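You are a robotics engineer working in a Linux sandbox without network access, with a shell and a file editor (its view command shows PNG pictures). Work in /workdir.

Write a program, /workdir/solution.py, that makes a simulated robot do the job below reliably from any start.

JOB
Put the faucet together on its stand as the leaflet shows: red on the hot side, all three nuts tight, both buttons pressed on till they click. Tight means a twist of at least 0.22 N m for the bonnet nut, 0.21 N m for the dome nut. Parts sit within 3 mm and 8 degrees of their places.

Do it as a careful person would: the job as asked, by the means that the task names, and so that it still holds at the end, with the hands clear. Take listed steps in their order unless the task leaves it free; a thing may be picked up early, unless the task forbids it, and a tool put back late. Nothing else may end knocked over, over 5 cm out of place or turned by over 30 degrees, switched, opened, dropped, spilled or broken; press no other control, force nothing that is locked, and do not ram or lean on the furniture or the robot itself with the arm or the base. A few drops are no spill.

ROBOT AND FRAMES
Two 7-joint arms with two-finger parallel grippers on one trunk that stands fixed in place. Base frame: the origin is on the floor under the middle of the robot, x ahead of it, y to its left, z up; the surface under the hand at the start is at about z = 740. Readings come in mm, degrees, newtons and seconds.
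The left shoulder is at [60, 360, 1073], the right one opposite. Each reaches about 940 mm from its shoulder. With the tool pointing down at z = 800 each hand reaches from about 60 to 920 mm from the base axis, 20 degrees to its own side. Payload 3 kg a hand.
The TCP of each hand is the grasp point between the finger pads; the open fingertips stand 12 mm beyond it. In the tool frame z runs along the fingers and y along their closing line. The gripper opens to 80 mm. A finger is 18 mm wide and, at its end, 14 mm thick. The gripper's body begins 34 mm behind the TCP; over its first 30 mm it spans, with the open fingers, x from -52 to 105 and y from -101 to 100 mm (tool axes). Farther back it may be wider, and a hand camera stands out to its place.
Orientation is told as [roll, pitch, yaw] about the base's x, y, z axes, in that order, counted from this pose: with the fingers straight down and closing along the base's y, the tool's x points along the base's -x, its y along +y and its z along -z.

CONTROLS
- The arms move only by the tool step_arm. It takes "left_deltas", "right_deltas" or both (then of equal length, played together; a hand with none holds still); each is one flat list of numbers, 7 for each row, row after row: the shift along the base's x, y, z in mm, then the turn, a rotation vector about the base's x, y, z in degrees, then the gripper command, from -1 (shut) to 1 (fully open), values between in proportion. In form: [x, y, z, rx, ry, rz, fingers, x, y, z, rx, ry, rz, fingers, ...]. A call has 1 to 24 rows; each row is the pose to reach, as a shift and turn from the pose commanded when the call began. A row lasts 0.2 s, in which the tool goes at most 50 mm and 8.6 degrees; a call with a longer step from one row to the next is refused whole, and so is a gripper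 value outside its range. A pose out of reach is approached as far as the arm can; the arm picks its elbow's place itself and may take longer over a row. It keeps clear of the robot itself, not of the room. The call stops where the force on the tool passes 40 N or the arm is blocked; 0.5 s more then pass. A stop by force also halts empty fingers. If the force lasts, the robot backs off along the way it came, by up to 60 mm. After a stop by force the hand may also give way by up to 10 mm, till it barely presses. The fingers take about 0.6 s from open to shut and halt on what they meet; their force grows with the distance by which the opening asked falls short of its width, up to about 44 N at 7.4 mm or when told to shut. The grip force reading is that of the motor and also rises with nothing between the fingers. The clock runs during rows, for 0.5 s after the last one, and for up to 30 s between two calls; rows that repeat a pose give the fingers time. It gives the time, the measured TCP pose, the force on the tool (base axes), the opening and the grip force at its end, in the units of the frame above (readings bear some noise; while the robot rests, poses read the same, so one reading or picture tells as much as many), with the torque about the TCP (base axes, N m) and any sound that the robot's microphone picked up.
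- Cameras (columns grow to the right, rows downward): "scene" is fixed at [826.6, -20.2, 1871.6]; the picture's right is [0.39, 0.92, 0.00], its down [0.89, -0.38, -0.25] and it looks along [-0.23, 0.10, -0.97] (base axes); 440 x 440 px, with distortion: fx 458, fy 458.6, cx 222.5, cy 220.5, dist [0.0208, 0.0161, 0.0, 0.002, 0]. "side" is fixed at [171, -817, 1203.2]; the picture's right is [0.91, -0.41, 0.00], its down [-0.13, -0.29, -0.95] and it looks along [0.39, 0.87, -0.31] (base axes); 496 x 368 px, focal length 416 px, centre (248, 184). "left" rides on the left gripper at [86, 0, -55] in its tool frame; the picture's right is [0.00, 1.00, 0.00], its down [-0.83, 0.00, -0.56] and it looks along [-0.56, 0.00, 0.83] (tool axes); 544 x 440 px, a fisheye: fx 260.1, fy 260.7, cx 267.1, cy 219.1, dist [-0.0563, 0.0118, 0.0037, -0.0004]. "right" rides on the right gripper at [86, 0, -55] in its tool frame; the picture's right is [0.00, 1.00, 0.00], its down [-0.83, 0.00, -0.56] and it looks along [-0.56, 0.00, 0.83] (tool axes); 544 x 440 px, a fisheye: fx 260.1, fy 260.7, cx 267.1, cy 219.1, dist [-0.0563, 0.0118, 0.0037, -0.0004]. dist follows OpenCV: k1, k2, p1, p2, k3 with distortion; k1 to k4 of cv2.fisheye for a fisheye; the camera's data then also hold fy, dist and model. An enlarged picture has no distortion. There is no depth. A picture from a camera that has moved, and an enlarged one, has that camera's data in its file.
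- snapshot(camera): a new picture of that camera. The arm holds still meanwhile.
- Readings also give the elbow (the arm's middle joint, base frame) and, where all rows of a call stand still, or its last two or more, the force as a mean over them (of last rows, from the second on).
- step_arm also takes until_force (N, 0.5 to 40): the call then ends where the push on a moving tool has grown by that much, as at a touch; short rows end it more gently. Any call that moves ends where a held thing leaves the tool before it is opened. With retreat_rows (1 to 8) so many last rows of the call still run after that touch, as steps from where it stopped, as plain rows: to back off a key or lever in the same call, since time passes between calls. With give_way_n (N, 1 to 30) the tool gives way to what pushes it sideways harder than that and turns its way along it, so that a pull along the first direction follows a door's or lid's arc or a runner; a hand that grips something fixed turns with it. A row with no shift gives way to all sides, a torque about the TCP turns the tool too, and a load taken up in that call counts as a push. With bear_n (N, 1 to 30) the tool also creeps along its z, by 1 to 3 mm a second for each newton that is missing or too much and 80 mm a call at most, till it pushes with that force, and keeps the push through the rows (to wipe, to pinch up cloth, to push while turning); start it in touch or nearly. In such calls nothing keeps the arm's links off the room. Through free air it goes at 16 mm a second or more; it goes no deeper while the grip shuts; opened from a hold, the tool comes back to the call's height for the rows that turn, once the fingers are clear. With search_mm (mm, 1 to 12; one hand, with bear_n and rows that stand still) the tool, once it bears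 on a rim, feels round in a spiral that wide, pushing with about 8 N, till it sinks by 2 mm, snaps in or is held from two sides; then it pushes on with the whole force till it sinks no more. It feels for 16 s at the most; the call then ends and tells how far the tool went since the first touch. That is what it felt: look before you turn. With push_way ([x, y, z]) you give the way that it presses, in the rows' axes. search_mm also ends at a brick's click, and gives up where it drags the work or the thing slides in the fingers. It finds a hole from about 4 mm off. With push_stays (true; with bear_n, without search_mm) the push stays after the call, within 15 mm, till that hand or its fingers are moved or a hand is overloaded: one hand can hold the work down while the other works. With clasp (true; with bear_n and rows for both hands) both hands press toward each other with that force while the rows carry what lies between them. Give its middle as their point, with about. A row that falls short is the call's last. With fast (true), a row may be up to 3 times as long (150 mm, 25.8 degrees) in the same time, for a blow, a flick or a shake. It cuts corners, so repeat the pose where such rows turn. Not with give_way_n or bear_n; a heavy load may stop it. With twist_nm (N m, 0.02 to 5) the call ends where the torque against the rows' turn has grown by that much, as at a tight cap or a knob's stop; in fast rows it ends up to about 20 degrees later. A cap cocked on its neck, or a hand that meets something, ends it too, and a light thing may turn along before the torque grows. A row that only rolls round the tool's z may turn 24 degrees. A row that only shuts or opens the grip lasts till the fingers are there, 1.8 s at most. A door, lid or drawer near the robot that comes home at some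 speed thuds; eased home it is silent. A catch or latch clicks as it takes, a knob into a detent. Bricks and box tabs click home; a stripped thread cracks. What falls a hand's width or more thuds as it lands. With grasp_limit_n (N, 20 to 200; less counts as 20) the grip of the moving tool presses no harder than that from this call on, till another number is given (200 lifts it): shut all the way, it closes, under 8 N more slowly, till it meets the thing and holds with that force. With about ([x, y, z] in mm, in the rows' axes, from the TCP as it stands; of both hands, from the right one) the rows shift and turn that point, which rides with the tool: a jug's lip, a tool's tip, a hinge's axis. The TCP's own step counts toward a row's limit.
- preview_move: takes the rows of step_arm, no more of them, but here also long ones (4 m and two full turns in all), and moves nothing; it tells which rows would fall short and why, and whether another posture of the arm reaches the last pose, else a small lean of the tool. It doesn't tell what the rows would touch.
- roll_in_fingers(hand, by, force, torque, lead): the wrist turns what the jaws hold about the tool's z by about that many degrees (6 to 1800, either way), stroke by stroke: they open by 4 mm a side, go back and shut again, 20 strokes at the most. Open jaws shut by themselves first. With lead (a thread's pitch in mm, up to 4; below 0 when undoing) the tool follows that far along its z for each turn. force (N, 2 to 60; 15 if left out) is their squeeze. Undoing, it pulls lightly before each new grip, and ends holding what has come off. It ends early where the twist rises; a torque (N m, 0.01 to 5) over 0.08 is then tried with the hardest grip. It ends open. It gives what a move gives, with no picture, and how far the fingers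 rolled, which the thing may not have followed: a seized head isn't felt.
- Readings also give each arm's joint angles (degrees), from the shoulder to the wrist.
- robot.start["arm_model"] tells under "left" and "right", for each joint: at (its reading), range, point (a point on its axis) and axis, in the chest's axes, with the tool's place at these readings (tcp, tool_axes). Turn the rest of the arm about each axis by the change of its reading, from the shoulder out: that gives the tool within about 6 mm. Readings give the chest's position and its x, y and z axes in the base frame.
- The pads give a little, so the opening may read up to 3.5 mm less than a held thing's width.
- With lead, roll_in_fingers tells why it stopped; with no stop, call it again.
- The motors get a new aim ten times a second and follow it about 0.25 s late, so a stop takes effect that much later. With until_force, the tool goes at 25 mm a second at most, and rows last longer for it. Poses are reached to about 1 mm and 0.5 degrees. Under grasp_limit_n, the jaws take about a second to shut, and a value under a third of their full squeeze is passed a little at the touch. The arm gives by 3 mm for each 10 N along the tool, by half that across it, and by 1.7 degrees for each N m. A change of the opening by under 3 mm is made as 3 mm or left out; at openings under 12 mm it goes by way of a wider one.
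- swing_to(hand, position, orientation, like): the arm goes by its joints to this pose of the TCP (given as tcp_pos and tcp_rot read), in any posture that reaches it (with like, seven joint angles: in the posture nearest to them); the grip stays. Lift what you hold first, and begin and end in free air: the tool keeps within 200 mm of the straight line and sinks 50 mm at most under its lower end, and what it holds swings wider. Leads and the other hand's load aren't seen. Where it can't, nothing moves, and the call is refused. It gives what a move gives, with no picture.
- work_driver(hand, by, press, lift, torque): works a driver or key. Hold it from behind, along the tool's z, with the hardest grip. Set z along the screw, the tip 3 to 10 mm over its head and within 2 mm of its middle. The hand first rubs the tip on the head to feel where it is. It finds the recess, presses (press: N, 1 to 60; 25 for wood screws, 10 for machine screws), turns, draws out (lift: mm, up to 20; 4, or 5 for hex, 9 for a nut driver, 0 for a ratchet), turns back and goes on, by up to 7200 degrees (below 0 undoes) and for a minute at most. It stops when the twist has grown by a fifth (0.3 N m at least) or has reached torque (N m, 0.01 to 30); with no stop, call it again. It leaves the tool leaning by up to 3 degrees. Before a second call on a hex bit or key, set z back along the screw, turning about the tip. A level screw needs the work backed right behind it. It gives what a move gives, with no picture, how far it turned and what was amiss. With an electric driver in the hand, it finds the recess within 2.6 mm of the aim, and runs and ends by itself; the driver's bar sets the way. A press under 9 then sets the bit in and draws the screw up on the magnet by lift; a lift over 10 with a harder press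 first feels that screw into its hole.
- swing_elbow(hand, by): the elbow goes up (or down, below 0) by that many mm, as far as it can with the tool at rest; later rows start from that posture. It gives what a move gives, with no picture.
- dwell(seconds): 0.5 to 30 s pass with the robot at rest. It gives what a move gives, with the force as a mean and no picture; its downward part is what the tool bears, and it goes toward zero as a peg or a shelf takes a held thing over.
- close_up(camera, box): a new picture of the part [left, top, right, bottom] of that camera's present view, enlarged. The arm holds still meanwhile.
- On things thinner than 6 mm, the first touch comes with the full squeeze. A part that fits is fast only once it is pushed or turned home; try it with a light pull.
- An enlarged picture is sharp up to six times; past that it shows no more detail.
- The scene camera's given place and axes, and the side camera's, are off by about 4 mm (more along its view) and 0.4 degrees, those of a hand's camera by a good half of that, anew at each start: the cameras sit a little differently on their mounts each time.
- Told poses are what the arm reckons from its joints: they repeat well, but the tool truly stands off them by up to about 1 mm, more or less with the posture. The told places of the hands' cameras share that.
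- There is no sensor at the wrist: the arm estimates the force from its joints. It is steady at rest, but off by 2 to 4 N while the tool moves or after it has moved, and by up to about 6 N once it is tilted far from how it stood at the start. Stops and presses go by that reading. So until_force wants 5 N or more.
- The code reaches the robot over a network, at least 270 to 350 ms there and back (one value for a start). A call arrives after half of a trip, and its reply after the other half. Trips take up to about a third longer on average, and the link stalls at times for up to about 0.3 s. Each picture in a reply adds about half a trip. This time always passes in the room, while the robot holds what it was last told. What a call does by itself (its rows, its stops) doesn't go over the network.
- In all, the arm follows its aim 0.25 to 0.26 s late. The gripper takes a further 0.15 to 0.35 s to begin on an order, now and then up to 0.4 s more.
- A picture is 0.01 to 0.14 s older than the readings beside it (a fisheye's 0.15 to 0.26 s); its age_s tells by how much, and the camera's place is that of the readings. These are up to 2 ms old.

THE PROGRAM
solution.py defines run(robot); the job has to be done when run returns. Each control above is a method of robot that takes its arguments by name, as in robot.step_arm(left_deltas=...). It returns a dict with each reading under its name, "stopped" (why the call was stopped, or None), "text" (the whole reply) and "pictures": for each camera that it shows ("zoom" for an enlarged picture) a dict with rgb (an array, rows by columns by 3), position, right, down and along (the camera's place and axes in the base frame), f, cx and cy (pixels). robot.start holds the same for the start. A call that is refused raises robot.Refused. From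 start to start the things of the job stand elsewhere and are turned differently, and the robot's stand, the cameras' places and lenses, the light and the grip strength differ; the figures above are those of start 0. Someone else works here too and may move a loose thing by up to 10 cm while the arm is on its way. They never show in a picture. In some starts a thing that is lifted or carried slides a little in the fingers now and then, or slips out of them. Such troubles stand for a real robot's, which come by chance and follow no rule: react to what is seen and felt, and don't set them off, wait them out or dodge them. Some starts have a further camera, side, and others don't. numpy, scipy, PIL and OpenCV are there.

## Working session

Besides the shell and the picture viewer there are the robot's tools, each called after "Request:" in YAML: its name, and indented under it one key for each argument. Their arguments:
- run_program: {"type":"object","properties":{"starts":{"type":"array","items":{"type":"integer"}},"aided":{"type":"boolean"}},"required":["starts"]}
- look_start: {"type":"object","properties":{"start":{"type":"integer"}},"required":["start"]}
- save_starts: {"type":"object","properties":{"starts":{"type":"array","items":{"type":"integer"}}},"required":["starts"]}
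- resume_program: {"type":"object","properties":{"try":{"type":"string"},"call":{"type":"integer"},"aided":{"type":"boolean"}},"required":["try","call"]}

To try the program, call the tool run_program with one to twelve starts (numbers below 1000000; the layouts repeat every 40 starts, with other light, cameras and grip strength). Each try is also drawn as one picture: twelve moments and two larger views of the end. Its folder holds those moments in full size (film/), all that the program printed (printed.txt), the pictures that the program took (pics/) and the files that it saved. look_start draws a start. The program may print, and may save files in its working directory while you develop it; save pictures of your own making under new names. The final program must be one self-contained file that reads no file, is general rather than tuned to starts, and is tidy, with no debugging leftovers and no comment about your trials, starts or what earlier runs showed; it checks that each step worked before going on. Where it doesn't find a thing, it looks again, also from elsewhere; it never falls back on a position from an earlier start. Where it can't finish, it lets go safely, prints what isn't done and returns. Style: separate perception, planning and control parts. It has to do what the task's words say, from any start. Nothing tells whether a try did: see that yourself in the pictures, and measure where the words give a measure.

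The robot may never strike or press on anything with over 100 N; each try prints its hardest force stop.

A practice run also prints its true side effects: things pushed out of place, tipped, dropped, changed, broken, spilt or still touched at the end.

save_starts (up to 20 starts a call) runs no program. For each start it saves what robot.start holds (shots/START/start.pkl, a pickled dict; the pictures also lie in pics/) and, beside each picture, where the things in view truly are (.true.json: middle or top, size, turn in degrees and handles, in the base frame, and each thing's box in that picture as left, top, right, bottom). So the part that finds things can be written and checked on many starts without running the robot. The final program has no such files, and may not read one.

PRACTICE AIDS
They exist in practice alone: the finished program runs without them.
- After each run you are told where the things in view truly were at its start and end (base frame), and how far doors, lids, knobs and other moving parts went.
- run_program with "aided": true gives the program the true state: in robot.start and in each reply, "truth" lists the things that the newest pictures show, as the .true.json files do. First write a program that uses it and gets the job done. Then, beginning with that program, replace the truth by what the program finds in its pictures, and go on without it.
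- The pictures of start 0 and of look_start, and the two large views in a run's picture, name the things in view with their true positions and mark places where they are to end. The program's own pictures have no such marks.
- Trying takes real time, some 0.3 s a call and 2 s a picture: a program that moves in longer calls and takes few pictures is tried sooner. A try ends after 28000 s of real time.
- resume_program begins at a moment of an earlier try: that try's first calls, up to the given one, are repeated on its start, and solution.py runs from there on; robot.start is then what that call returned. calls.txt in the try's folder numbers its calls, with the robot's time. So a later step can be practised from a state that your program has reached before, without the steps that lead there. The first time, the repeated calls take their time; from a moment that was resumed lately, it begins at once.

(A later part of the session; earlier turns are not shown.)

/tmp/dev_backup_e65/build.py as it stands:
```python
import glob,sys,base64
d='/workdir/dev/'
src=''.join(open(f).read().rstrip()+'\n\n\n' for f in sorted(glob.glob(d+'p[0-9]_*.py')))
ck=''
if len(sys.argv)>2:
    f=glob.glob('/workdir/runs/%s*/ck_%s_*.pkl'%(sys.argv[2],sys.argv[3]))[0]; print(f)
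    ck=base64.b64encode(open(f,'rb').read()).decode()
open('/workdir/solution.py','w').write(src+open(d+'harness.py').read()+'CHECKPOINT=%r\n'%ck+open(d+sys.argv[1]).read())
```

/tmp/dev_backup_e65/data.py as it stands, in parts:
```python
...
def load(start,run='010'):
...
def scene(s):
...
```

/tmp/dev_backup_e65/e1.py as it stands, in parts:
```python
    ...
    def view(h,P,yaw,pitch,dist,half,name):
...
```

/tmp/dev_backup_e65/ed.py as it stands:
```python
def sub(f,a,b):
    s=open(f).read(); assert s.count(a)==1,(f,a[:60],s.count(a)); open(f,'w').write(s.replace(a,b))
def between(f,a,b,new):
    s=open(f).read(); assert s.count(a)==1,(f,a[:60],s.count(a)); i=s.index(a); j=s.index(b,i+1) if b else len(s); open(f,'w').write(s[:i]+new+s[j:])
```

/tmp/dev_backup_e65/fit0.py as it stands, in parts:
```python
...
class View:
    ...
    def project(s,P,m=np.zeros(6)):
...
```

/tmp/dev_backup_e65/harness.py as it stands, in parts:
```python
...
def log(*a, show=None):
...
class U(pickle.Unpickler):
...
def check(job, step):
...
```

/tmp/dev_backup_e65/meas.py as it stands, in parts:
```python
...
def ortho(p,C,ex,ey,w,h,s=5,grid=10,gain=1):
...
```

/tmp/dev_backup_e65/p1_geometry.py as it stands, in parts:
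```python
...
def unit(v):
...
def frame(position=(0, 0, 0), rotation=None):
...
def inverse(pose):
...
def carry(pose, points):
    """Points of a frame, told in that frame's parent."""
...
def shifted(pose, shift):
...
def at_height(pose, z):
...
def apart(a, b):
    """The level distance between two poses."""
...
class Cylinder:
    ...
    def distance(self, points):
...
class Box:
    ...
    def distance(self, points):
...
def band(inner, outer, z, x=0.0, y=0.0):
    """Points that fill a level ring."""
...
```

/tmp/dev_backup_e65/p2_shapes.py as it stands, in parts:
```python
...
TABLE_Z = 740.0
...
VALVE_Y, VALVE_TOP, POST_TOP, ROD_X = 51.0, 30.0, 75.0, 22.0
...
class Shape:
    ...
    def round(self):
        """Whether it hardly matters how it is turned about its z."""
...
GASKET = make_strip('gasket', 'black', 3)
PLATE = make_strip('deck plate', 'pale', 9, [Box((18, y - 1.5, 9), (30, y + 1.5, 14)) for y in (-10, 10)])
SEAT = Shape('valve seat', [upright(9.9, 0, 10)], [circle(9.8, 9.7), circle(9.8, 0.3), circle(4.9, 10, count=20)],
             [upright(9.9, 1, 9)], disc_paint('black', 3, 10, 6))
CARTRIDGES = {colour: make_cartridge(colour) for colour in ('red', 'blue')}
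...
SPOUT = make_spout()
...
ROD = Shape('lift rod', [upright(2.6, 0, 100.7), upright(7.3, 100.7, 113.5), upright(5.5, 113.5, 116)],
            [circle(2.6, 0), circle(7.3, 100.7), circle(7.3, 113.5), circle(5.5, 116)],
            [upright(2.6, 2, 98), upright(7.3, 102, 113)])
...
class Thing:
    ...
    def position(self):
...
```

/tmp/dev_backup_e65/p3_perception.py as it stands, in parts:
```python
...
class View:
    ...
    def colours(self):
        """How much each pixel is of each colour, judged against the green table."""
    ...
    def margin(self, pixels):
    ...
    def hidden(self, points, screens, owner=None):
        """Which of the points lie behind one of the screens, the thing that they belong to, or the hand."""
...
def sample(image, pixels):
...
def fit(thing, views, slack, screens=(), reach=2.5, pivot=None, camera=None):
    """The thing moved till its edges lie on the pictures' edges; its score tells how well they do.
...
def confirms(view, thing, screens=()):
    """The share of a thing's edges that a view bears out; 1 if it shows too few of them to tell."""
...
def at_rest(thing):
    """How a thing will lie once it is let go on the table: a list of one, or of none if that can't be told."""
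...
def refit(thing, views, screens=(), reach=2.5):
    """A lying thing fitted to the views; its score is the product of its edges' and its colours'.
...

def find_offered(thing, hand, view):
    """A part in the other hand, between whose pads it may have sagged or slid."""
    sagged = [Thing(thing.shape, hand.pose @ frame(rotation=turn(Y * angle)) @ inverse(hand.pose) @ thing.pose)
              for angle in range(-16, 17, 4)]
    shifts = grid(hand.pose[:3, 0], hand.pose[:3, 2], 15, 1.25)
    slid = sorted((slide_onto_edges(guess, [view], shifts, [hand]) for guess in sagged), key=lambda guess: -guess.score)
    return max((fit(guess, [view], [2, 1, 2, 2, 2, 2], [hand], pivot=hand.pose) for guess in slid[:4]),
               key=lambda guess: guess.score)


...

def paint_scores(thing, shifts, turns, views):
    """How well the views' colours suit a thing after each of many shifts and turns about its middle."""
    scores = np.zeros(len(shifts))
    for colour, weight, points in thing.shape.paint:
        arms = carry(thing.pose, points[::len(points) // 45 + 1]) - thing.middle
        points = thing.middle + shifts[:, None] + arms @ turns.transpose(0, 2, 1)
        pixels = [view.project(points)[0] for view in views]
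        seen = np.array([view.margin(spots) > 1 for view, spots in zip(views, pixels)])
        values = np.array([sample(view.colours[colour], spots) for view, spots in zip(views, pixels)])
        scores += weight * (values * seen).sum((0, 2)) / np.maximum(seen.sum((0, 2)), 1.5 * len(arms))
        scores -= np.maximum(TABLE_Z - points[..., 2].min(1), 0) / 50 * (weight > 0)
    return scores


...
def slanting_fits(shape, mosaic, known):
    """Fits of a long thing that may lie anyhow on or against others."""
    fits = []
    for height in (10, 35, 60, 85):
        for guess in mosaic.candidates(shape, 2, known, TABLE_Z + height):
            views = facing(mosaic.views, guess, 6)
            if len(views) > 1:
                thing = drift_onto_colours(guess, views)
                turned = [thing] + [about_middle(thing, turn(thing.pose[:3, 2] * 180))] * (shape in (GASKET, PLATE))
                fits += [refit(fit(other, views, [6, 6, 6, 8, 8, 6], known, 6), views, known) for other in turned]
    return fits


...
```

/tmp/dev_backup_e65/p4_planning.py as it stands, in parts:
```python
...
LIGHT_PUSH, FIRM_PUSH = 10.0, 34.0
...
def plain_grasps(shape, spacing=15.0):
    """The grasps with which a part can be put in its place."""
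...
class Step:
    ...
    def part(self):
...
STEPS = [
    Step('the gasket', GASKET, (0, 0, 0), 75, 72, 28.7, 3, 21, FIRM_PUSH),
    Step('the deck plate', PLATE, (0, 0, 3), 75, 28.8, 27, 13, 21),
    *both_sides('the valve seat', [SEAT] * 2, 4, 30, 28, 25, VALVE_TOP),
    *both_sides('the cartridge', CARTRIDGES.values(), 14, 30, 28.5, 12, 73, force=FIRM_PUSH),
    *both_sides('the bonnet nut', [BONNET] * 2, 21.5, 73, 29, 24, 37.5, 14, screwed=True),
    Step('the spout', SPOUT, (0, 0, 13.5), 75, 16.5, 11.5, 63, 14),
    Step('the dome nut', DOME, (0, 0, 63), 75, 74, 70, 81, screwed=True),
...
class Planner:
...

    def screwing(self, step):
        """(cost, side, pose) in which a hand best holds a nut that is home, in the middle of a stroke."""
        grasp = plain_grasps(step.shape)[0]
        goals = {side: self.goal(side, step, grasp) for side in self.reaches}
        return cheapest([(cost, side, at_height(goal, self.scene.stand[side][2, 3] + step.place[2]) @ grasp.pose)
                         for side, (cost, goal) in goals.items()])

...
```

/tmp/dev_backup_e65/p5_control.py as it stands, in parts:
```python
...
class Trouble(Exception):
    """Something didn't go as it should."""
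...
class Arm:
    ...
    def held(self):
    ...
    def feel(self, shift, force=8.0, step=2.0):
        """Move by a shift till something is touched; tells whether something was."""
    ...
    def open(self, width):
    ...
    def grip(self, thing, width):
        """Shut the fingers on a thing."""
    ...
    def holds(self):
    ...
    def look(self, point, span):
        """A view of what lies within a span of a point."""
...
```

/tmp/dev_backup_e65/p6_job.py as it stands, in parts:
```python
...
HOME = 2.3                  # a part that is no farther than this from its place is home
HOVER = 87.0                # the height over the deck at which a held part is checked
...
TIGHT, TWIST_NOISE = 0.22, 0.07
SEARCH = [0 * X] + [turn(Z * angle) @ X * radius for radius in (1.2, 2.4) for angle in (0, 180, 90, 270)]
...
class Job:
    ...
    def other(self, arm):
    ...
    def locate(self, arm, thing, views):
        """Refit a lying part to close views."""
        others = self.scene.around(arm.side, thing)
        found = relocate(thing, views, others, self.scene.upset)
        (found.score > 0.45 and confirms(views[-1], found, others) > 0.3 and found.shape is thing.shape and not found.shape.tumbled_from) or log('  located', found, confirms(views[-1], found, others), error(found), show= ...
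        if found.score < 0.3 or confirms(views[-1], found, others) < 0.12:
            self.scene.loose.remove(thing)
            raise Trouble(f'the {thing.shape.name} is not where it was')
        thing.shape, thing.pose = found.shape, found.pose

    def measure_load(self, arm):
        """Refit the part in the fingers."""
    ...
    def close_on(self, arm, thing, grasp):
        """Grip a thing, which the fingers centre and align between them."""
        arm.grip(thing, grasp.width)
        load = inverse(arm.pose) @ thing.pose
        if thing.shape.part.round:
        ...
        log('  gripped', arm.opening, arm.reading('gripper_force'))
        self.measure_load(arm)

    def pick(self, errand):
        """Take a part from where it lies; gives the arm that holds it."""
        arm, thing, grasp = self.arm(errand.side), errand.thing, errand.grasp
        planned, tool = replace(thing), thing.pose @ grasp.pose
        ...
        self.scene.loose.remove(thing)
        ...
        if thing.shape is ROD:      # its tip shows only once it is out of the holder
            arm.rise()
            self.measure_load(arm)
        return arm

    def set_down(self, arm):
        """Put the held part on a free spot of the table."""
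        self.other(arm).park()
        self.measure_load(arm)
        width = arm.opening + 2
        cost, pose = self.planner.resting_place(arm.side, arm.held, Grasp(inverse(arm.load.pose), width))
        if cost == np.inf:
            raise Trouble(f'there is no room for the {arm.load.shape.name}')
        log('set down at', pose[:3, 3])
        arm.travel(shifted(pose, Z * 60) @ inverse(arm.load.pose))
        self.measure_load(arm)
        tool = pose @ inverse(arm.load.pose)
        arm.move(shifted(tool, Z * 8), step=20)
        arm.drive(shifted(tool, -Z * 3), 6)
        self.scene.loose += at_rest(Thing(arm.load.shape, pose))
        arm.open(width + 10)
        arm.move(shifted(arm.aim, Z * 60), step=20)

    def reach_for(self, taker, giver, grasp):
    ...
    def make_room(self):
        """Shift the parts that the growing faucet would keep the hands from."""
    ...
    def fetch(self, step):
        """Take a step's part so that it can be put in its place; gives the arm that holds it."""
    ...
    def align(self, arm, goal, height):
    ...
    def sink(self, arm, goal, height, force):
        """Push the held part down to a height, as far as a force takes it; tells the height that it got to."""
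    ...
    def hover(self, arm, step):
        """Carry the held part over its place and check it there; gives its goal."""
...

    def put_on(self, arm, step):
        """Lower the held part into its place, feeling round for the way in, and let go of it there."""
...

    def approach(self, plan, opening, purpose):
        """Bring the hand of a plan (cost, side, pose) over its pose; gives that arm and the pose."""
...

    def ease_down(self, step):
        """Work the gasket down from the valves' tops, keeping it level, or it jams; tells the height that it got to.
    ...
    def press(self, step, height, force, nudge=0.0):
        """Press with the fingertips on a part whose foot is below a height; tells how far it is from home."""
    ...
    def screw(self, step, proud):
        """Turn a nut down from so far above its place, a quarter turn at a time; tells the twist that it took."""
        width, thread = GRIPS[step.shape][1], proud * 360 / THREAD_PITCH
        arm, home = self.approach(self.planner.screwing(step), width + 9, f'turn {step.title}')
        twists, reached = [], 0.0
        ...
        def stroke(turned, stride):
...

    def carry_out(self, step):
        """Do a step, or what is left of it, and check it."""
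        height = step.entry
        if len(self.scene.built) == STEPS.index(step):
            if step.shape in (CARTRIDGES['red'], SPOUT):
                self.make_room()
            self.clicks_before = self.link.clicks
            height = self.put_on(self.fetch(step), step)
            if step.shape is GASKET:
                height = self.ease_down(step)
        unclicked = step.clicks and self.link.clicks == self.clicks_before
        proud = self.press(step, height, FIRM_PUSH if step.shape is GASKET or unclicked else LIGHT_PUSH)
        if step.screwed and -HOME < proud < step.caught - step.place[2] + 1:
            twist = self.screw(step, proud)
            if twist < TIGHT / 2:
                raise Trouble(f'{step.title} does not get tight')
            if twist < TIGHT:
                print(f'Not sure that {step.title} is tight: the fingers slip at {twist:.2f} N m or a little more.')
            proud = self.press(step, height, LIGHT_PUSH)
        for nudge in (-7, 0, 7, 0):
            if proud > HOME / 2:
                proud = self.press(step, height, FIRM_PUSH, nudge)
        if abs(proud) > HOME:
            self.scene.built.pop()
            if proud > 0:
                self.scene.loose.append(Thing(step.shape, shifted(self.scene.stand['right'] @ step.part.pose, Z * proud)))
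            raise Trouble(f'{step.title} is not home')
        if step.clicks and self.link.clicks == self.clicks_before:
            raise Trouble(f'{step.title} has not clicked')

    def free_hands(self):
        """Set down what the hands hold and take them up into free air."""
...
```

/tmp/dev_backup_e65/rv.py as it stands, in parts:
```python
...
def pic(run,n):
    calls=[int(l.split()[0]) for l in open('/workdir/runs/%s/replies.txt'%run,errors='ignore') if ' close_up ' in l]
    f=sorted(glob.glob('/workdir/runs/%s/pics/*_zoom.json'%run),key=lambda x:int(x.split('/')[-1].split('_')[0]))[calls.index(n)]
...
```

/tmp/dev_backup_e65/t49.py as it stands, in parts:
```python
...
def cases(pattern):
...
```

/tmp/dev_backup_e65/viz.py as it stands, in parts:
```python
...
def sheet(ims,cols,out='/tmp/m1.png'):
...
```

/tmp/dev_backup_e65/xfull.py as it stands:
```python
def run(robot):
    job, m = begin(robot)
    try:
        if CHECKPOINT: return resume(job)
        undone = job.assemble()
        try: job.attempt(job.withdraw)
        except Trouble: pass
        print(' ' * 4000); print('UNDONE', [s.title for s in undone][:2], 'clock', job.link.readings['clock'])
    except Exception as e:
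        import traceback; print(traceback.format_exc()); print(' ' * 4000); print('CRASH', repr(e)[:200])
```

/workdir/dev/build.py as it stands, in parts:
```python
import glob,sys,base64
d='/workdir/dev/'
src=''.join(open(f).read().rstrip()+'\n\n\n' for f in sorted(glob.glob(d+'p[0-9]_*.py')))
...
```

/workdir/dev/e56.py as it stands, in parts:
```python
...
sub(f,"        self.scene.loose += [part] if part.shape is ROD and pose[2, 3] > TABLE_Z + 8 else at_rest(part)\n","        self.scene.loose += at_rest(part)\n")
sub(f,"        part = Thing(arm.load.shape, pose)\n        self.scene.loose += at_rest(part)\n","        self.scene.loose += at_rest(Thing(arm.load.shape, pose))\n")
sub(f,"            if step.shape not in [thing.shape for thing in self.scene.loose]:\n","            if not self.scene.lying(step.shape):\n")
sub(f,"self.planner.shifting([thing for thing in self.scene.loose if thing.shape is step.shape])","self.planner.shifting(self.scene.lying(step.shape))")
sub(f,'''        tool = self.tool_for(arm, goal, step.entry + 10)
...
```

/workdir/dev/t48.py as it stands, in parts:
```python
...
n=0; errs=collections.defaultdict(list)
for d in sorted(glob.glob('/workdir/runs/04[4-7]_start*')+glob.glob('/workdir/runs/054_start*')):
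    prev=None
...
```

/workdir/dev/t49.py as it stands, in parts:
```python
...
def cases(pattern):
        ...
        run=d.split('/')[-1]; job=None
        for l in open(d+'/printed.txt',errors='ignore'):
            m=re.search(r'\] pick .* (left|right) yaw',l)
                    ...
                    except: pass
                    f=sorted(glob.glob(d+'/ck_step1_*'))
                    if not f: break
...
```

```bash
cd /workdir/dev; export OMP_NUM_THREADS=1; sed -i "s/sub('p2_shapes.py',\"ROD_TIP = Shape(\",\"ROD_KNOB = Shape('rod knob', ROD.solids, ROD.edges\[1:\], ROD.barrels\[1:\])\\\\nROD_TIP = Shape(\")/sub('p2_shapes.py',\"\\\\nROD_TIP = Shape(\",\"\\\\nROD_KNOB = Shape('rod knob', ROD.solids, ROD.edges[1:], ROD.barrels[1:])\\\\nROD_TIP = Shape(\")/" e66.py; head -2 e66.py; python e66.py && time python t51.py | cut -c1-200 | head -70
```

```text
from ed import *
sub('p2_shapes.py',"\nROD_TIP = Shape(","\nROD_KNOB = Shape('rod knob', ROD.solids, ROD.edges[1:], ROD.barrels[1:])\nROD_TIP = Shape(")
046_start14 116 deck plate before [-0.4  -0.77  8.26] after [-1.28 -1.37  1.67] s 0.78 (was 0.27)
046_start14 132 deck plate before [ 0.45 -0.93  4.79] after [ 0.29 -1.22  1.09] s 0.81 (was 0.80)
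046_start16 965 trim sleeve before [ 1.28 -1.68  3.52] after [ 1.28 -1.68  1.52] s 0.79 (was 0.79)
046_start17 112 deck plate before [-0.9  -1.15  5.36] after [ 0.15 -1.25  2.56] s 0.45 (was 0.37)
054_start14 1151 lift rod before [-1.6 -2.9 10.7] after [-1.6 -2.9  3.7] s 0.51 (was 0.48)
054_start14 1155 lift rod before [-1.6 -3.4 10.3] after [-1.66 -3.37  0.48] s 0.69 (was 0.46)
054_start14 1162 lift rod before [-1.7 -2.5 10.2] after [-1.69 -2.51  0.76] s 0.66 (was 0.49)
054_start14 1166 lift rod before [-1.1 -3.6 10.5] after [-1.15 -3.58  0.71] s 0.70 (was 0.56)
054_start15 1121 lift rod before [1.5 2.7 0.1] after [ 1.5   2.7  -2.72] s 0.79 (was 0.70)
054_start17 1293 handle before [ 0.3  -1.    6.33] after [ 0.29 -1.    0.9 ] s 0.77 (was 0.26)
054_start17 1308 handle before [ 0.8  -1.7   7.33] after [ 0.82 -1.7   1.1 ] s 0.75 (was 0.23)
054_start17 1319 handle before [ 0.79 -1.75  5.84] after [ 0.81 -1.75  0.6 ] s 0.80 (was 0.82)
054_start41 115 deck plate before [-38.88  -7.56   3.69] after [ 0.28 -0.3   1.35] s 0.62 (was 0.37)
054_start41 119 deck plate before [ -1.24 -40.22   5.06] after [ -1.32 -39.79   4.49] s 0.28 (was 0.29)
054_start41 128 deck plate before [ -1.29 -40.23   4.52] after [ -1.46 -40.24   4.11] s 0.33 (was 0.31)
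054_start41 149 deck plate before [  0.4  -42.82   1.01] after [ 0.79 -2.83  0.05] s 0.53 (was 0.37)
054_start41 166 deck plate before [  0.78 -42.41   0.79] after [ 0.8  -0.19  1.38] s 0.74 (was 0.35)
054_start41 187 deck plate before [  0.73 -45.08   0.83] after [0.24 0.12 0.63] s 0.74 (was 0.35)
054_start41 200 deck plate before [  0.32 -43.89   0.37] after [ 0.64 -0.62  1.1 ] s 0.74 (was 0.37)
054_start41 216 deck plate before [  0.42 -44.57   0.61] after [ 0.38 -0.11  0.84] s 0.73 (was 0.34)
054_start41 401 valve seat before [-0.3  -3.08 -1.94] after [-0.3  -3.08 -2.17] s 0.80 (was 0.79)
054_start43 255 trim sleeve before [16.68 15.75 29.55] after [16.68 15.75 20.79] s 0.33 (was 0.17)
054_start47 334 blue cartridge before [-0.1   1.85  0.64] after [-0.1   1.85  2.8 ] s 0.66 (was 0.85)
054_start47 1154 lift rod before [ 2.   0.8 -0.1] after [ 2.    0.8  -2.44] s 0.72 (was 0.67)
gasket 27 median [-0.08 -0.37  0.47  0.7 ] sd [0.68 0.79 0.45 0.07]
deck plate 40 median [-0.16  0.17 -1.1   0.74] sd [8.77 0.86 0.65 0.13]
valve seat 58 median [-0.17  0.07 -0.25  0.53] sd [1.03 0.77 0.66 0.12]
red cartridge 23 median [-0.05 -0.04  0.    0.88] sd [0.67 0.57 0.53 0.07]
blue cartridge 29 median [-0.15 -0.05 -0.28  0.88] sd [0.85 0.47 0.89 0.09]
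bonnet nut 41 median [ 0.14 -0.09 -0.58  0.88] sd [0.69 0.58 0.41 0.06]
trim sleeve 57 median [ 0.15 -0.06 -0.64  0.82] sd [3.63 1.86 1.34 0.07]
handle 45 median [-0.03 -0.25 -0.5   0.82] sd [0.86 0.54 0.53 0.08]
blue button 19 median [ 0.03 -0.23 -0.35  0.89] sd [1.06 0.61 0.33 0.07]
red button 25 median [ 0.41  0.08 -0.31  0.9 ] sd [0.74 0.61 0.48 0.06]
lift rod 28 median [-0.64  0.06  0.45  0.73] sd [1.84 0.74 1.3  0.07]
real	0m27.335s
user	0m25.837s
sys	0m0.657s
```

```bash
cd /workdir/dev; export OMP_NUM_THREADS=1; python t47.py | cut -c1-220 | head -70
```

```text
044_start4 25.8/F-0/e1.1 t0; 24.6/F5/e1.2 t0;
044_start5 25.9/F11/e0.4 t0; 25.7/F11/e0.8 t0;
044_start6 25.4/F2/e1.5 t0; 25.1/F1/e1.1 t0;
044_start7 
044_start8 24.6/F0/e1.4 t0; 25.1/F-0/e0.9 t0;
044_start9 28.4/F-0/e0.6 29.7/F1/e1.2 26.5/F0/e1.1 t0;
045_start0 25.4/F2/e0.8 t0; 25.2/F2/e0.6 t0;
045_start10 24.7/F1/e0.9 t0; 25.9/F11/e0.9 t0;
045_start11 25.0/F6/e1.7 t0; 26.3/F-1/e0.2 t0;
045_start12 26.6/F0/e1.4 t0; t0; t0; t0; 26.7/F10/e0.7 t0;
045_start13 25.1/F3/e0.2 t0; 25.3/F2/e0.4 t0;
045_start16 24.2/F-2/e0.9 t0; 25.9/F1/e1.2 t22;
045_start7 28.4/F10/e1.7 30.2/F0/e1.7 26.1/F12/e1.6 t0; 27.8/F1/e1.2 t0;
045_start9 28.2/F1/e1.1 28.9/F11/e0.9 26.4/F-0/e0.8 t0; 25.3/F0/e0.8 t0;
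046_start10 25.4/F0/e0.9 t0; 25.6/F8/e1.0 t0;
046_start11 25.8/F14/e1.3 t0; 25.0/F3/e1.8 t0;
046_start12 26.4/F8/e1.1 t0; t0; t0; t0; 24.6/F9/e2.4 t0;
046_start14 25.8/F10/e2.3 t0; 26.9/F1/e0.6 t14;
046_start15 
046_start16 25.2/F-1/e0.4 t17; 25.6/F11/e1.7 t0;
046_start17 25.9/F9/e1.1 t0; 25.1/F1/e0.4 t0;
046_start18 25.4/F3/e0.2 t0; 25.2/F-1/e2.0 t0;
046_start19 
047_start15 
047_start16 
047_start19 
054_start12 25.3/F0/e1.5 t0; t0; 25.2/F9/e2.5 t39;
054_start14 25.4/F3/e1.0 t0; 26.6/F8/e1.6 t0;
054_start15 27.8/F10/e1.9 t0; 24.5/F-0/e2.2 t0;
054_start17 26.0/F9/e1.1 t0; 25.4/F0/e0.3 t26;
054_start19 25.0/F1/e0.6 t0; 25.3/F1/e1.5 t17;
054_start41 28.8/F12/e2.1 28.4/F13/e2.0 28.4/F2/e2.2 28.2/F12/e2.0 23.9/F2/e3.1 t0; 27.6/F11/e3.1 t24; t25; t26; t26; t26;
054_start42 25.1/F2/e0.6 t0; 24.8/F0/e0.6 t0;
054_start43 24.7/F4/e0.5 t0; 25.1/F3/e0.5 t0;
054_start47 24.6/F2/e2.0 t0; 26.6/F2/e0.5 t0;
```

```bash
cd /workdir/dev; export OMP_NUM_THREADS=1; cat > t52.py <<'E'
from t49 import *
ims=[]; last={}
for run,n,side,job,thing,truth,s in cases('054_start*'):
    st=job.scene.stand[side]
    if thing.shape not in (SEAT,*CARTRIDGES.values()) or apart(thing.pose,st)>60 or thing.position[2]<860: continue
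    key=(run,thing.shape.name,round(thing.position[1]-st[1,3])>0)
    if key in last: continue
    last[key]=1
    v=view(job,run,n,side); y=np.sign(thing.position[1]-st[1,3])*VALVE_Y
    spot=st@frame((0,y,VALVE_TOP)); 
    pts=carry(spot,band(1,9,0)); px=v.project(pts)[0]; ok=(v.margin(px)>1)&~v.hidden(pts,[thing])
    val=sample(v.colours['black'],px[None])[0][ok]
    print(run,n,thing.shape.name,ok.mean().round(2),val.mean().round(2) if ok.any() else None)
    if ok.mean()>0.5: ims.append(ortho(v,spot,20,size=160,step=1000))
sheet(ims[:40],10)
E
python t52.py | cut -c1-200 | head -50 | column -c 200
```

```text
bash: column: command not found
```

View /tmp/m1.png

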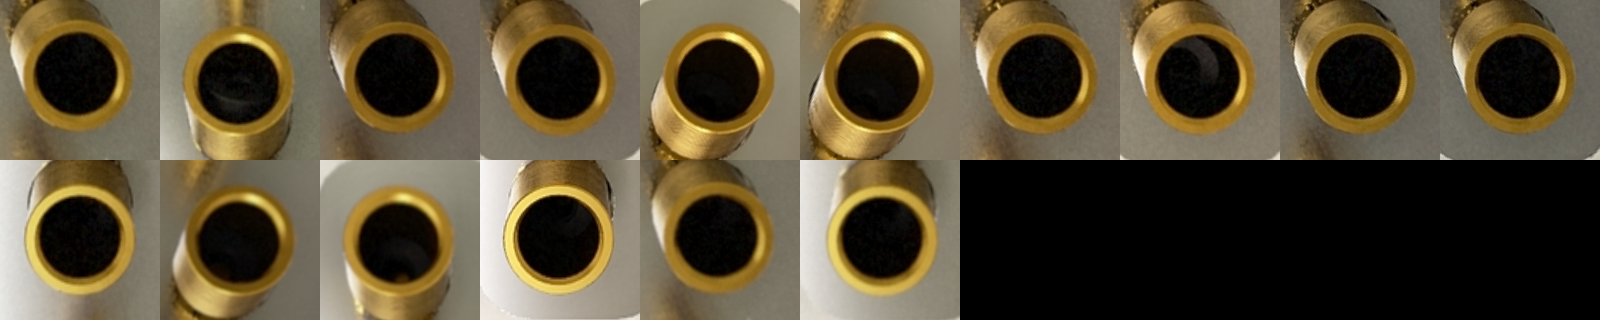

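```bash
cd /workdir/dev; export OMP_NUM_THREADS=1; cat > t53.py <<'E'
from rv import *
ims=[]
for d in sorted(glob.glob('/workdir/runs/054_start*'))[:5]:
    run=d.split('/')[-1]
    n,dd,more=U(open(sorted(glob.glob(d+'/ck_step1_*'))[0],'rb')).load(); job=Job.__new__(Job); job.__dict__.update(dd)
    cal=[int(l[1:l.index(']')]) for l in open(d+'/printed.txt',errors='ignore') if 'calibrated right' in l][0]
    calls=[int(l.split()[0]) for l in open(d+'/replies.txt',errors='ignore') if ' close_up r' in l]
    for n in [c for c in calls if c<=cal][-4:]:
        v=view(job,run,n,'right')
        for y in (51,-51):
            spot=job.scene.stand['right']@frame((0,y,30)); px=v.project(carry(spot,band(1,9,0)))[0]
            print(n,'%.0f deg'%np.degrees(np.arccos(unit(v.eye-spot[:3,3])[2])),sample(v.colours['black'],px[None]).mean().round(2),sample(v.colours['brass'],px[None]).mean().round(2),end='; ')
            ims.append(ortho(v,spot,20,size=160,step=1000))
    print()
sheet(ims,8)
E
python t53.py | cut -c1-250
```

```text
24 37 deg 0.04 0.24; 24 5 deg 0.0 1.0; 26 41 deg 0.01 0.13; 26 22 deg 0.01 0.83; 28 26 deg 0.02 0.13; 28 23 deg 0.02 0.07; 30 32 deg 0.0 0.05; 30 27 deg 0.02 0.23; 
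24 39 deg 0.01 0.12; 24 8 deg 0.02 0.9; 26 42 deg 0.01 0.17; 26 23 deg 0.0 0.77; 28 27 deg 0.01 0.04; 28 23 deg 0.04 0.04; 30 32 deg 0.01 0.03; 30 28 deg 0.01 0.05; 
24 36 deg 0.03 0.52; 24 4 deg 0.0 1.0; 26 41 deg 0.05 0.47; 26 21 deg 0.0 1.0; 28 24 deg 0.05 0.39; 28 24 deg 0.04 0.34; 30 31 deg 0.04 0.35; 30 27 deg 0.03 0.55; 
24 37 deg 0.01 0.09; 24 5 deg 0.01 0.99; 26 41 deg 0.01 0.1; 26 21 deg 0.01 0.87; 28 25 deg 0.01 0.11; 28 22 deg 0.03 0.1; 30 31 deg 0.0 0.07; 30 26 deg 0.02 0.26; 
24 37 deg 0.01 0.12; 24 6 deg 0.02 0.93; 26 41 deg 0.01 0.03; 26 22 deg 0.01 0.77; 28 26 deg 0.02 0.06; 28 22 deg 0.03 0.02; 30 32 deg 0.0 0.02; 30 27 deg 0.01 0.06; 
```

View /tmp/m1.png

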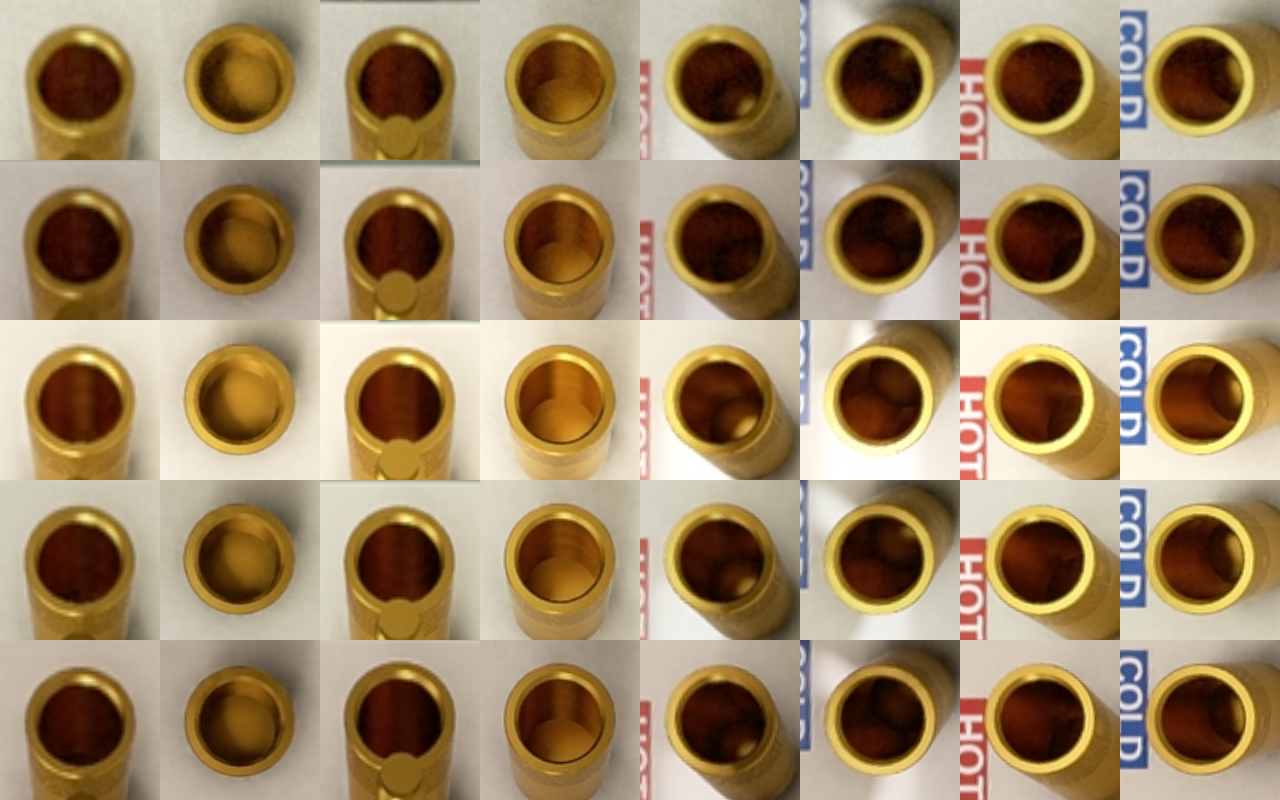

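```bash
cd /workdir/dev; export OMP_NUM_THREADS=1; cat > t52.py <<'E'
from t49 import *
import collections; R=collections.defaultdict(list); last={}
for pat in ('046_start*','054_start*'):
 for run,n,side,job,thing,truth,s in cases(pat):
    st=job.scene.stand[side]
    if thing.shape not in (SEAT,*CARTRIDGES.values()) or apart(thing.pose,st)>60 or thing.position[2]<860: continue
    y=np.sign(thing.position[1]-st[1,3])*VALVE_Y
    key=(run,thing.shape.name,y)
    if key in last: continue
    last[key]=1
    try: v=view(job,run,n,side)
    except Exception: continue
    for yy in (51,-51):
        filled = thing.shape is not SEAT or (y<0 and yy>0)
        if thing.shape is CARTRIDGES['blue'] and yy>0: continue
        spot=st@frame((0,yy,VALVE_TOP)); pts=carry(spot,band(1,9,0)); px=v.project(pts)[0]; ok=(v.margin(px)>1)&~v.hidden(pts,[thing])
        if ok.mean()>0.4: R[filled].append(sample(v.colours['black'],px[None])[0][ok].mean())
for k,v in R.items(): print(k,np.sort(v).round(2))
E
python t52.py | cut -c1-400
```

```text
True [0.79 0.8  0.8  0.81 0.81 0.86 0.86 0.86 0.87 0.89 0.89 0.89 0.9  0.91 0.92 0.93 0.93 0.94 0.95 0.96 0.96 0.97 0.97 0.97 0.97 0.97 0.98 0.98 0.98 0.98 0.98 0.98 0.99 0.99 0.99 0.99 0.99 1.   1.
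 1.   1.  ]
```

```bash
cd /workdir/runs; grep -a "located" 054_start*/printed.txt | cut -c1-190 | head -40; grep -a "strays" 054_start*/printed.txt | cut -c1-260 | head
```

```text
054_start12/printed.txt:[116]   located deck plate@[588.4 386.9 740.1] y157.5 t0.0 s0.53 0.18 ERR [ -6.8 -52.8   0.1] tilt 0
054_start14/printed.txt:[1238]   located lift rod/side@[ 279.5 -341.1  867.2] y-18.7 t134.5 s0.00 0.01 ERR [-445.9 -314.1   16.6] tilt 3
054_start17/printed.txt:[177]   located valve seat@[536.6   1.4 740.4] y0.0 t0.0 s0.49 0.11 ERR [ 16.5 -53.6   0.4] tilt 0
054_start41/printed.txt:[111]   located deck plate@[761.5  25.3 743.6] y-77.3 t1.8 s0.56 0.26 ERR [-38.6  -5.    3.6] tilt 0
054_start41/printed.txt:[274]   located deck plate@[633.  -43.6 819.6] y-177.6 t7.0 s0.18 0.33 ERR [  2.8 -49.2  -0.9] tilt 0
054_start42/printed.txt:[970]   located trim sleeve@[ 670.  -562.1  738.6] y-0.0 t0.0 s0.46 0.02 ERR [-81.   40.9  -1.4] tilt 0
054_start12/printed.txt:[524] strays blue cartridge/side@[732.5 356.1 755.9] y-80.0 t90.0 s0.41 ERR [ 23.4 347.  -85.1] tilt 16
054_start12/printed.txt:[556] strays spout@[ 440.8 -254.7  755.8] y173.0 t90.0 s0.50 err [ 3.5 -1.5  0.4] tilt 90
054_start12/printed.txt:[591] strays blue cartridge/side@[761.7 281.8 749.9] y-122.2 t90.0 s0.34 ERR [ 56.8 293.6 -91.1] tilt 16
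054_start12/printed.txt:[623] strays blue cartridge/side@[785.  306.3 755.9] y-79.5 t90.0 s0.49 ERR [ 76.  297.1 -85.1] tilt 16
054_start12/printed.txt:[657] strays blue cartridge/side@[785.2 299.7 749.9] y-75.3 t90.0 s0.44 ERR [ 76.7 288.3 -91.1] tilt 16
054_start12/printed.txt:[689] strays blue cartridge/side@[782.9 294.8 749.9] y-83.8 t90.0 s0.45 ERR [ 73.5 287.7 -91.1] tilt 16
054_start14/printed.txt:[1202] strays lift rod/side@[1061.  -177.6  766.1] y-173.4 t63.2 s0.32 ERR [322.6 -85.1 -17.7] tilt 3
054_start14/printed.txt:[1234] strays lift rod/side@[ 280.6 -341.8  867.1] y-17.8 t134.6 s0.34 ERR [-443.9 -315.3   16.4] tilt 3
054_start14/printed.txt:[1274] strays lift rod/side@[ 696.2 -564.8  840.8] y-82.5 t132.5 s0.31 ERR [ -42.3 -522.2   -8.4] tilt 3
054_start14/printed.txt:[1310] strays
```

```bash
cd /workdir/runs; grep -a "lift rod/side" 0*/printed.txt | cut -c1-190 | head -12; grep -a -l "/side\|/up" 0*/printed.txt | tr '\n' ' '; grep -a "pick .*/\(side\|up\)" 0*/printed.txt | cut -c1-150 | head -20; ls /workdir/dev/*.py | tr '\n' ' ' | sed 's#/workdir/dev/##g'
```

```text
054_start14/printed.txt:[1202] strays lift rod/side@[1061.  -177.6  766.1] y-173.4 t63.2 s0.32 ERR [322.6 -85.1 -17.7] tilt 3
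054_start14/printed.txt:[1234] strays lift rod/side@[ 280.6 -341.8  867.1] y-17.8 t134.6 s0.34 ERR [-443.9 -315.3   16.4] tilt 3
054_start14/printed.txt:[1234] pick lift rod/side@[ 280.6 -341.8  867.1] y-17.8 t134.6 s0.34 right yaw -142 lean 66 cost 48.40
054_start14/printed.txt:[1238]   located lift rod/side@[ 279.5 -341.1  867.2] y-18.7 t134.5 s0.00 0.01 ERR [-445.9 -314.1   16.6] tilt 3
054_start14/printed.txt:[1274] strays lift rod/side@[ 696.2 -564.8  840.8] y-82.5 t132.5 s0.31 ERR [ -42.3 -522.2   -8.4] tilt 3
054_start14/printed.txt:[1274] pick lift rod/side@[ 696.2 -564.8  840.8] y-82.5 t132.5 s0.31 right yaw 9 lean 17 cost 50.99
046_start14/printed.txt 054_start12/printed.txt 054_start14/printed.txt 054_start41/printed.txt 046_start14/printed.txt:[402] pick blue cartridge/side@[606.2 388.8 749.9] y-29.2 t90.0 s0.54 left yaw 61 lean 24 cost 6.85
054_start14/printed.txt:[1234] pick lift rod/side@[ 280.6 -341.8  867.1] y-17.8 t134.6 s0.34 right yaw -142 lean 66 cost 48.40
054_start14/printed.txt:[1274] pick lift rod/side@[ 696.2 -564.8  840.8] y-82.5 t132.5 s0.31 right yaw 9 lean 17 cost 50.99
054_start41/printed.txt:[785] pick valve seat/side@[ 760.1 -745.5  749.9] y22.0 t90.0 s0.37 right yaw -68 lean 28 cost 17.50
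base0.py base1.py build.py data.py drops.py e1.py e2.py e3.py e4.py e5.py e50.py e51.py e52.py e53.py e54.py e55.py e56.py e57.py e58.py e59.py e6.py e60.py e61.py e62.py e63.py e64.py e65.py e66.py ed.py fit0.py fk.py harness.py lib.py meas.py mkscenes.py off.py p1_geometry.py p2_shapes.py p3_perception.py p4_planning.py p5_control.py p6_job.py pics.py rv.py slides.py smoke.py t1.py t10.py t11.py t12.py t13.py t14.py t15.py t16.py t17.py t2.py t20.py t21.py t22.py t23.py t3.py t30.py t31.py t32.py t33.py t34.py t35.py t36.py t37.py t38.py t39.py t4.py t44.py t45.py t46.py t47.py t48.py t49.py t5.py t50.py t51.py t52.py t53.py t6.py t7.py t8.py t9.py viz.py x1.py x2.py x3.py x40.py x41.py x42.py x43.py x44.py xfull.py 
```

```bash
cd /workdir/dev; export OMP_NUM_THREADS=1; cat > e67.py <<'E'
from ed import *
P3,P4,P5,P6='p3_perception.py','p4_planning.py','p5_control.py','p6_job.py'
# strays must rest on something
sub(P3,'''                fits += [refit(fit(other, views, [6, 6, 6, 8, 8, 6], known, 6), views, known) for other in turned]
    return fits
''','''                fits += [refit(fit(other, views, [6, 6, 6, 8, 8, 6], known, 6), views, known) for other in turned]
    return [thing for thing in fits if supported(thing, known)]
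''')
sub(P3,'def paint_scores(','''def supported(thing, others):
    """Whether a thing lies on the table or touches one of the others."""
    skin = thing.skin
    gap = min(other.distance(skin).min() for other in others)
    return gap < 5 or skin[:, 2].max() < TABLE_Z + 45


def paint_scores(''')
sub(P3,'def find_offered(','''def shows_seat(view, valve):
    """Whether a valve's bore holds a seat: then it looks black, else brass or brown."""
    return sample(view.colours['black'], view.project(carry(valve, band(1, 9, VALVE_TOP)))[0][None]).mean() > 0.4


def find_offered(''')
sub(P4,"[SEAT] * 2, 4, 30, 28, 25, VALVE_TOP)","[SEAT] * 2, 4, 30, 27.3, 25, VALVE_TOP)")
sub(P4,"75, 16.5, 11.5, 63, 14)","75, 16.5, 11.5, 63, 20)")
sub(P4,'''    def screwing(self, step):
        """(cost, side, pose) in which a hand best holds a nut that is home, in the middle of a stroke."""
''','''    def holding(self, step):
        """(cost, side, pose) in which a hand best holds a round part that is home; a nut in the middle of a stroke."""
''')
sub(P6,'self.planner.screwing(step)','self.planner.holding(step)')
sub(P6,"confirms(views[-1], found, others) < 0.12:","confirms(views[-1], found, others) < (0.3 if found.shape.leans else 0.12):")
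sub(P6,'''        self.scene.loose += at_rest(Thing(arm.load.shape, pose))
''','''        part = Thing(arm.load.shape, pose)
        self.scene.loose += [part] if part.shape is ROD else at_rest(part)
''')
sub(P6,'''        self.measure_load(arm)
        return goal
''','''        self.measure_load(arm)
        if step.shape in (GASKET, PLATE) and abs(inverse(arm.load.pose)[1, 3]) > 8:
            raise Trouble(f'the {step.shape.name} is held off its middle')
        return goal
''')
between(P6,'    def put_on(self, arm, step):','    def approach(','''    def insert(self, arm, step):
        """Lower the held part into its place, feeling round for the way in; tells the height that it got to."""
        for offset in SEARCH:
            goal = shifted(self.hover(arm, step), offset)
            self.align(arm, goal, step.entry + 1.5)
            depth = max(step.caught - 3, step.release)
            height = self.sink(arm, goal, depth, LIGHT_PUSH)
            if step.caught < height < step.entry - 4:
                height = self.sink(arm, goal, depth, 2 * LIGHT_PUSH)
            log('  sank to', height, offset)
            if height < step.caught:
                return self.sink(arm, goal, step.release, step.force)
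        raise Trouble(f'{step.title} does not go in')

    def put_on(self, arm, step):
        """Bring the held part to its place and let go of it there; tells how high its foot may still be."""
        place = self.scene.stand[arm.side] @ step.part.pose
        try:
            height = self.insert(arm, step)
        except Trouble:
            if arm.holds() or apart(arm.held.pose, place) > 4:
                raise
            height = HOVER      # it has slipped out right over its place, and may have fallen into it
        log('  released at', height, 'clicks', self.link.clicks)
        self.scene.built.append(step.part)
        arm.open(arm.opening + 9)
        arm.rise()
        return height

''')
sub(P6,'''        arm.rise()
        log('  pressed', step.title, arm.side, proud, 'clicks', self.link.clicks, check(self, step))
        return proud
''','''        arm.rise()
        log('  pressed', step.title, arm.side, proud, 'clicks', self.link.clicks, check(self, step))
        valve = at_height(tool, self.scene.stand[arm.side][2, 3])
        if proud < -HOME or step.shape is SEAT and not shows_seat(arm.look(valve[:3, 3] + Z * VALVE_TOP, 20), valve):
            self.scene.built.pop()
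            raise Trouble(f'{step.title} is not in its place')
        if proud > step.leeway:
            self.scene.built.pop()
            if step.shape.round:
                self.take_back(step, proud)
            raise Trouble(f'{step.title} is stuck on its way in')
        return proud

    def take_back(self, step, proud):
        """Grip a part that stands so far above its place, so that it can be set down and fetched anew."""
        grasp = plain_grasps(step.shape)[0]
        rise = max(proud, step.release - step.place[2]) if step.shape is not SEAT else max(proud + 16, 21)
        arm, home = self.approach(self.planner.holding(step), grasp.opening, f'take back {step.title}', rise)
        arm.feel(-Z * 75, 12, 4)
        arm.grip(step.part, grasp.width)
        arm.load = Thing(step.shape, inverse(grasp.pose))
''')
between(P6,'    def carry_out(self, step):','    def free_hands(','''    def carry_out(self, step):
        """Do a step, or what is left of it, and check it."""
        height = step.entry
        if len(self.scene.built) == STEPS.index(step):
            if step.shape in (CARTRIDGES['red'], SPOUT):
                self.make_room()
            self.clicks_before = self.link.clicks
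            height = self.put_on(self.fetch(step), step)
            if step.shape is GASKET:
                height = self.ease_down(step)
        unclicked = step.clicks and self.link.clicks == self.clicks_before
        proud = self.press(step, height, FIRM_PUSH if step.shape is GASKET or unclicked else LIGHT_PUSH)
        if step.screwed:
            twist = self.screw(step, proud)
            if twist < TIGHT / 2:
                raise Trouble(f'{step.title} does not get tight')
            if twist < TIGHT:
                print(f'Not sure that {step.title} is tight: the fingers slip at {twist:.2f} N m or a little more.')
            proud = self.press(step, height, LIGHT_PUSH)
        for nudge in (-7, 0, 7, 0):
            if proud > HOME / 2 and step.shape is not SEAT:
                proud = self.press(step, height, FIRM_PUSH, nudge)
        if proud > HOME:
            raise Trouble(f'{step.title} is not home')
        if step.clicks and self.link.clicks == self.clicks_before:
            raise Trouble(f'{step.title} has not clicked')

''')
E
echo
```

```text
(no output)
```

```bash
cd /workdir/dev; export OMP_NUM_THREADS=1; python - <<'E'
s=open('e67.py').read()
a=s.index("sub(P6,'''        arm.rise()\n        log('  pressed'"); b=s.index("between(P6,'    def carry_out")
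s=s[:a]+'''sub(P6,"""        log('  pressed', step.title, arm.side, proud, 'clicks', self.link.clicks, check(self, step))
        return proud
""","""        log('  pressed', step.title, arm.side, proud, 'clicks', self.link.clicks, check(self, step))
        self.check_entered(arm, step, proud)
        return proud

    def check_entered(self, arm, step, proud):
        \\"\\"\\"Make sure that a part which was felt so far above its place is there and has found its way in.\\"\\"\\"
        spot = self.scene.stand[arm.side] @ frame((*step.place[:2], step.top))
        absent = proud < -HOME or step.shape is SEAT and not shows_seat(arm.look(spot[:3, 3], 20), spot)
        if absent or proud > step.leeway:
            self.scene.built.pop()
            if step.shape.round and not absent:
                self.take_back(step, proud)
            raise Trouble(f'{step.title} is not in its place')

    def take_back(self, step, proud):
        \\"\\"\\"Grip a part that is stuck so far above its place, so that it can be set down and fetched anew.\\"\\"\\"
        grasp = plain_grasps(step.shape)[0]
        foot = max(step.top + proud - min(step.top - step.place[2], step.shape.height), step.release)
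        arm, tool = self.approach(self.planner.holding(step, foot), grasp.opening, f'take back {step.title}')
        arm.feel((tool - arm.aim)[:3, 3], 12, 4)
        arm.grip(step.part, grasp.width)
        arm.load = Thing(step.shape, inverse(grasp.pose))
""")
sub(P4,'def holding(self, step):','def holding(self, step, foot):')
sub(P4,'holds a round part that is home; a nut in the middle of a stroke.','holds a round part in its place, with its foot at a height.')
sub(P4,"self.scene.stand[side][2, 3] + step.place[2]) @ grasp.pose)","self.scene.stand[side][2, 3] + foot) @ grasp.pose)")
sub(P6,'self.planner.holding(step)','self.planner.holding(step, step.place[2])')
sub(P6,"HOME = 2.3                  # a part that is no farther than this from its place is home\\n","")
sub(P4,"LIGHT_PUSH, FIRM_PUSH = 10.0, 34.0\\n","LIGHT_PUSH, FIRM_PUSH = 10.0, 34.0\\nHOME = 2.3              # a part that is no farther than this from its place is home\\n")
sub(P4,"""        return Thing(self.shape, frame(self.place))
""","""        return Thing(self.shape, frame(self.place))

    @property
    def leeway(self):
        \\"\\"\\"How far above its place the part may be felt and yet be driven home; a seat would only wedge.\\"\\"\\"
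        return HOME if self.shape is SEAT else self.caught - self.place[2] + 1
""")
'''+s[b:]
s=s.replace('''def shows_seat(view, valve):
    """Whether a valve's bore holds a seat: then it looks black, else brass or brown."""
    return sample(view.colours['black'], view.project(carry(valve, band(1, 9, VALVE_TOP)))[0][None])''','''def shows_seat(view, mouth):
    """Whether a valve holds a seat: then its mouth looks black, else brass or brown."""
    return sample(view.colours['black'], view.project(carry(mouth, band(1, 9, 0)))[0][None])''')
open('e67.py','w').write(s)
E
python e67.py && python build.py xfull.py && cat smoke.py && python smoke.py; cat x44.py; cat x43.py | head -30
```

```text
import runpy,pickle,glob,os,numpy as np
os.chdir('/tmp'); os.system('rm -f replies.txt'); g=runpy.run_path('/workdir/solution.py')
st=pickle.load(open(glob.glob('/workdir/shots/*/start.pkl')[0],'rb'))
class R:
    start=st; Refused=KeyError
    def close_up(s,**a): return dict(text='x',pictures={'zoom':st['pictures']['left']},truth=[dict(name='a',centre=[1,2,3],tilt=0)])
    def step_arm(s,**a): return dict(st,text='x',stopped=None)
    swing_to=step_arm
c=g['Counted'](R()); c.close_up(camera='left',box=[1,2,3,4]); c.step_arm(left_deltas=[0.]*7,until_force=5.,fast=True); c.swing_to(hand='left',like=[1.,2.]); print(open('replies.txt').read())
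1 close_up l
   truth []
2 step_arm l rows1 [0.0, 0.0, 0.0, 0.0, 0.0, 0.0, 0.0] {'until_force': 5.0, 'fast': True} -> [498.3, 264.7, 1145.9] [0.0, 0.0, 0.0] F[0.0, 0.0, 0.0] o80.0 j[5, -20, 7, 129, 2, 71, 10] x
3 swing_to l rows0 [] {'hand': 'left', 'like': [1.0, 2.0]} -> [498.3, 264.7, 1145.9] [0.0, 0.0, 0.0] F[0.0, 0.0, 0.0] o80.0 j[5, -20, 7, 129, 2, 71, 10] x

def run(robot):
    job, m = begin(robot); step = STEPS[9]; width = 28
    arm, home = job.approach(job.planner.screwing(step), width + 9, 'x')
    top = job.scene.stand[arm.side][:3, 3] + Z * 75
    def shot(tag):
        arm.set_opening(50); arm.move(shifted(home, Z * 30)); v = arm.look(top, 22); Image.fromarray(v.rgb.astype(np.uint8)).save('d_%s.png' % tag)
        pickle.dump((v.pose, v.focal, v.centre, job.scene.stand[arm.side]), open('d_%s.pkl' % tag, 'wb')); arm.set_opening(width + 9); arm.move(home)
    def at(a): return home @ frame(rotation=turn(Z * (a - 45)))
    shot('0')
    for k, tq in enumerate((0.21, 0.3, 0.6)):
        r = ROBOT.roll_in_fingers(hand=arm.side, by=60, force=60, torque=tq, lead=1.5); job.link.readings.update(r); arm.aim = arm.commanded = arm.pose
        print(tq, extra(r)[:600]); arm.open(width + 9); shot('r%d' % k)
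    for k in range(3):
        arm.move(at(0)); arm.shut(); arm.follow([at(a) for a in (24, 48, 72, 90)], fast=True); print('fast', arm.twist(), arm.opening); arm.open(width + 9)
    shot('fast')
    for lo, st in ((0, 2.5), (0, 2.5)):
        arm.move(at(0)); dry = []
        for a in np.arange(st, 61, st): arm.follow([at(a)]); dry.append(arm.twist())
        arm.move(at(0)); arm.shut(); T = []
        for a in np.arange(st, 61, st): arm.follow([at(a)]); T.append((-arm.reading('wrist_torque') @ arm.pose[:3, 2], rotvec_of(arm.pose[:3, :3].T @ arm.aim[:3, :3])[2] / 1.7, arm.opening))
        print('dry', np.array(dry), np.mean(dry)); print(np.array(T).T); arm.open(width + 9)
    shot('end')
def run(robot):
    job, m = begin(robot)
    try:
        for a in job.arms: a.aim = a.commanded = a.pose; a.set_opening(a.opening); a.load = None
        for nudge in (-7, 0, 7, 0, -7, 0):
            if job.press(STEPS[0], 22, FIRM_PUSH, nudge) < 1.1: break
    except Exception as e:
        import traceback; print(traceback.format_exc())
    print(' ' * 4000); print('end')
```

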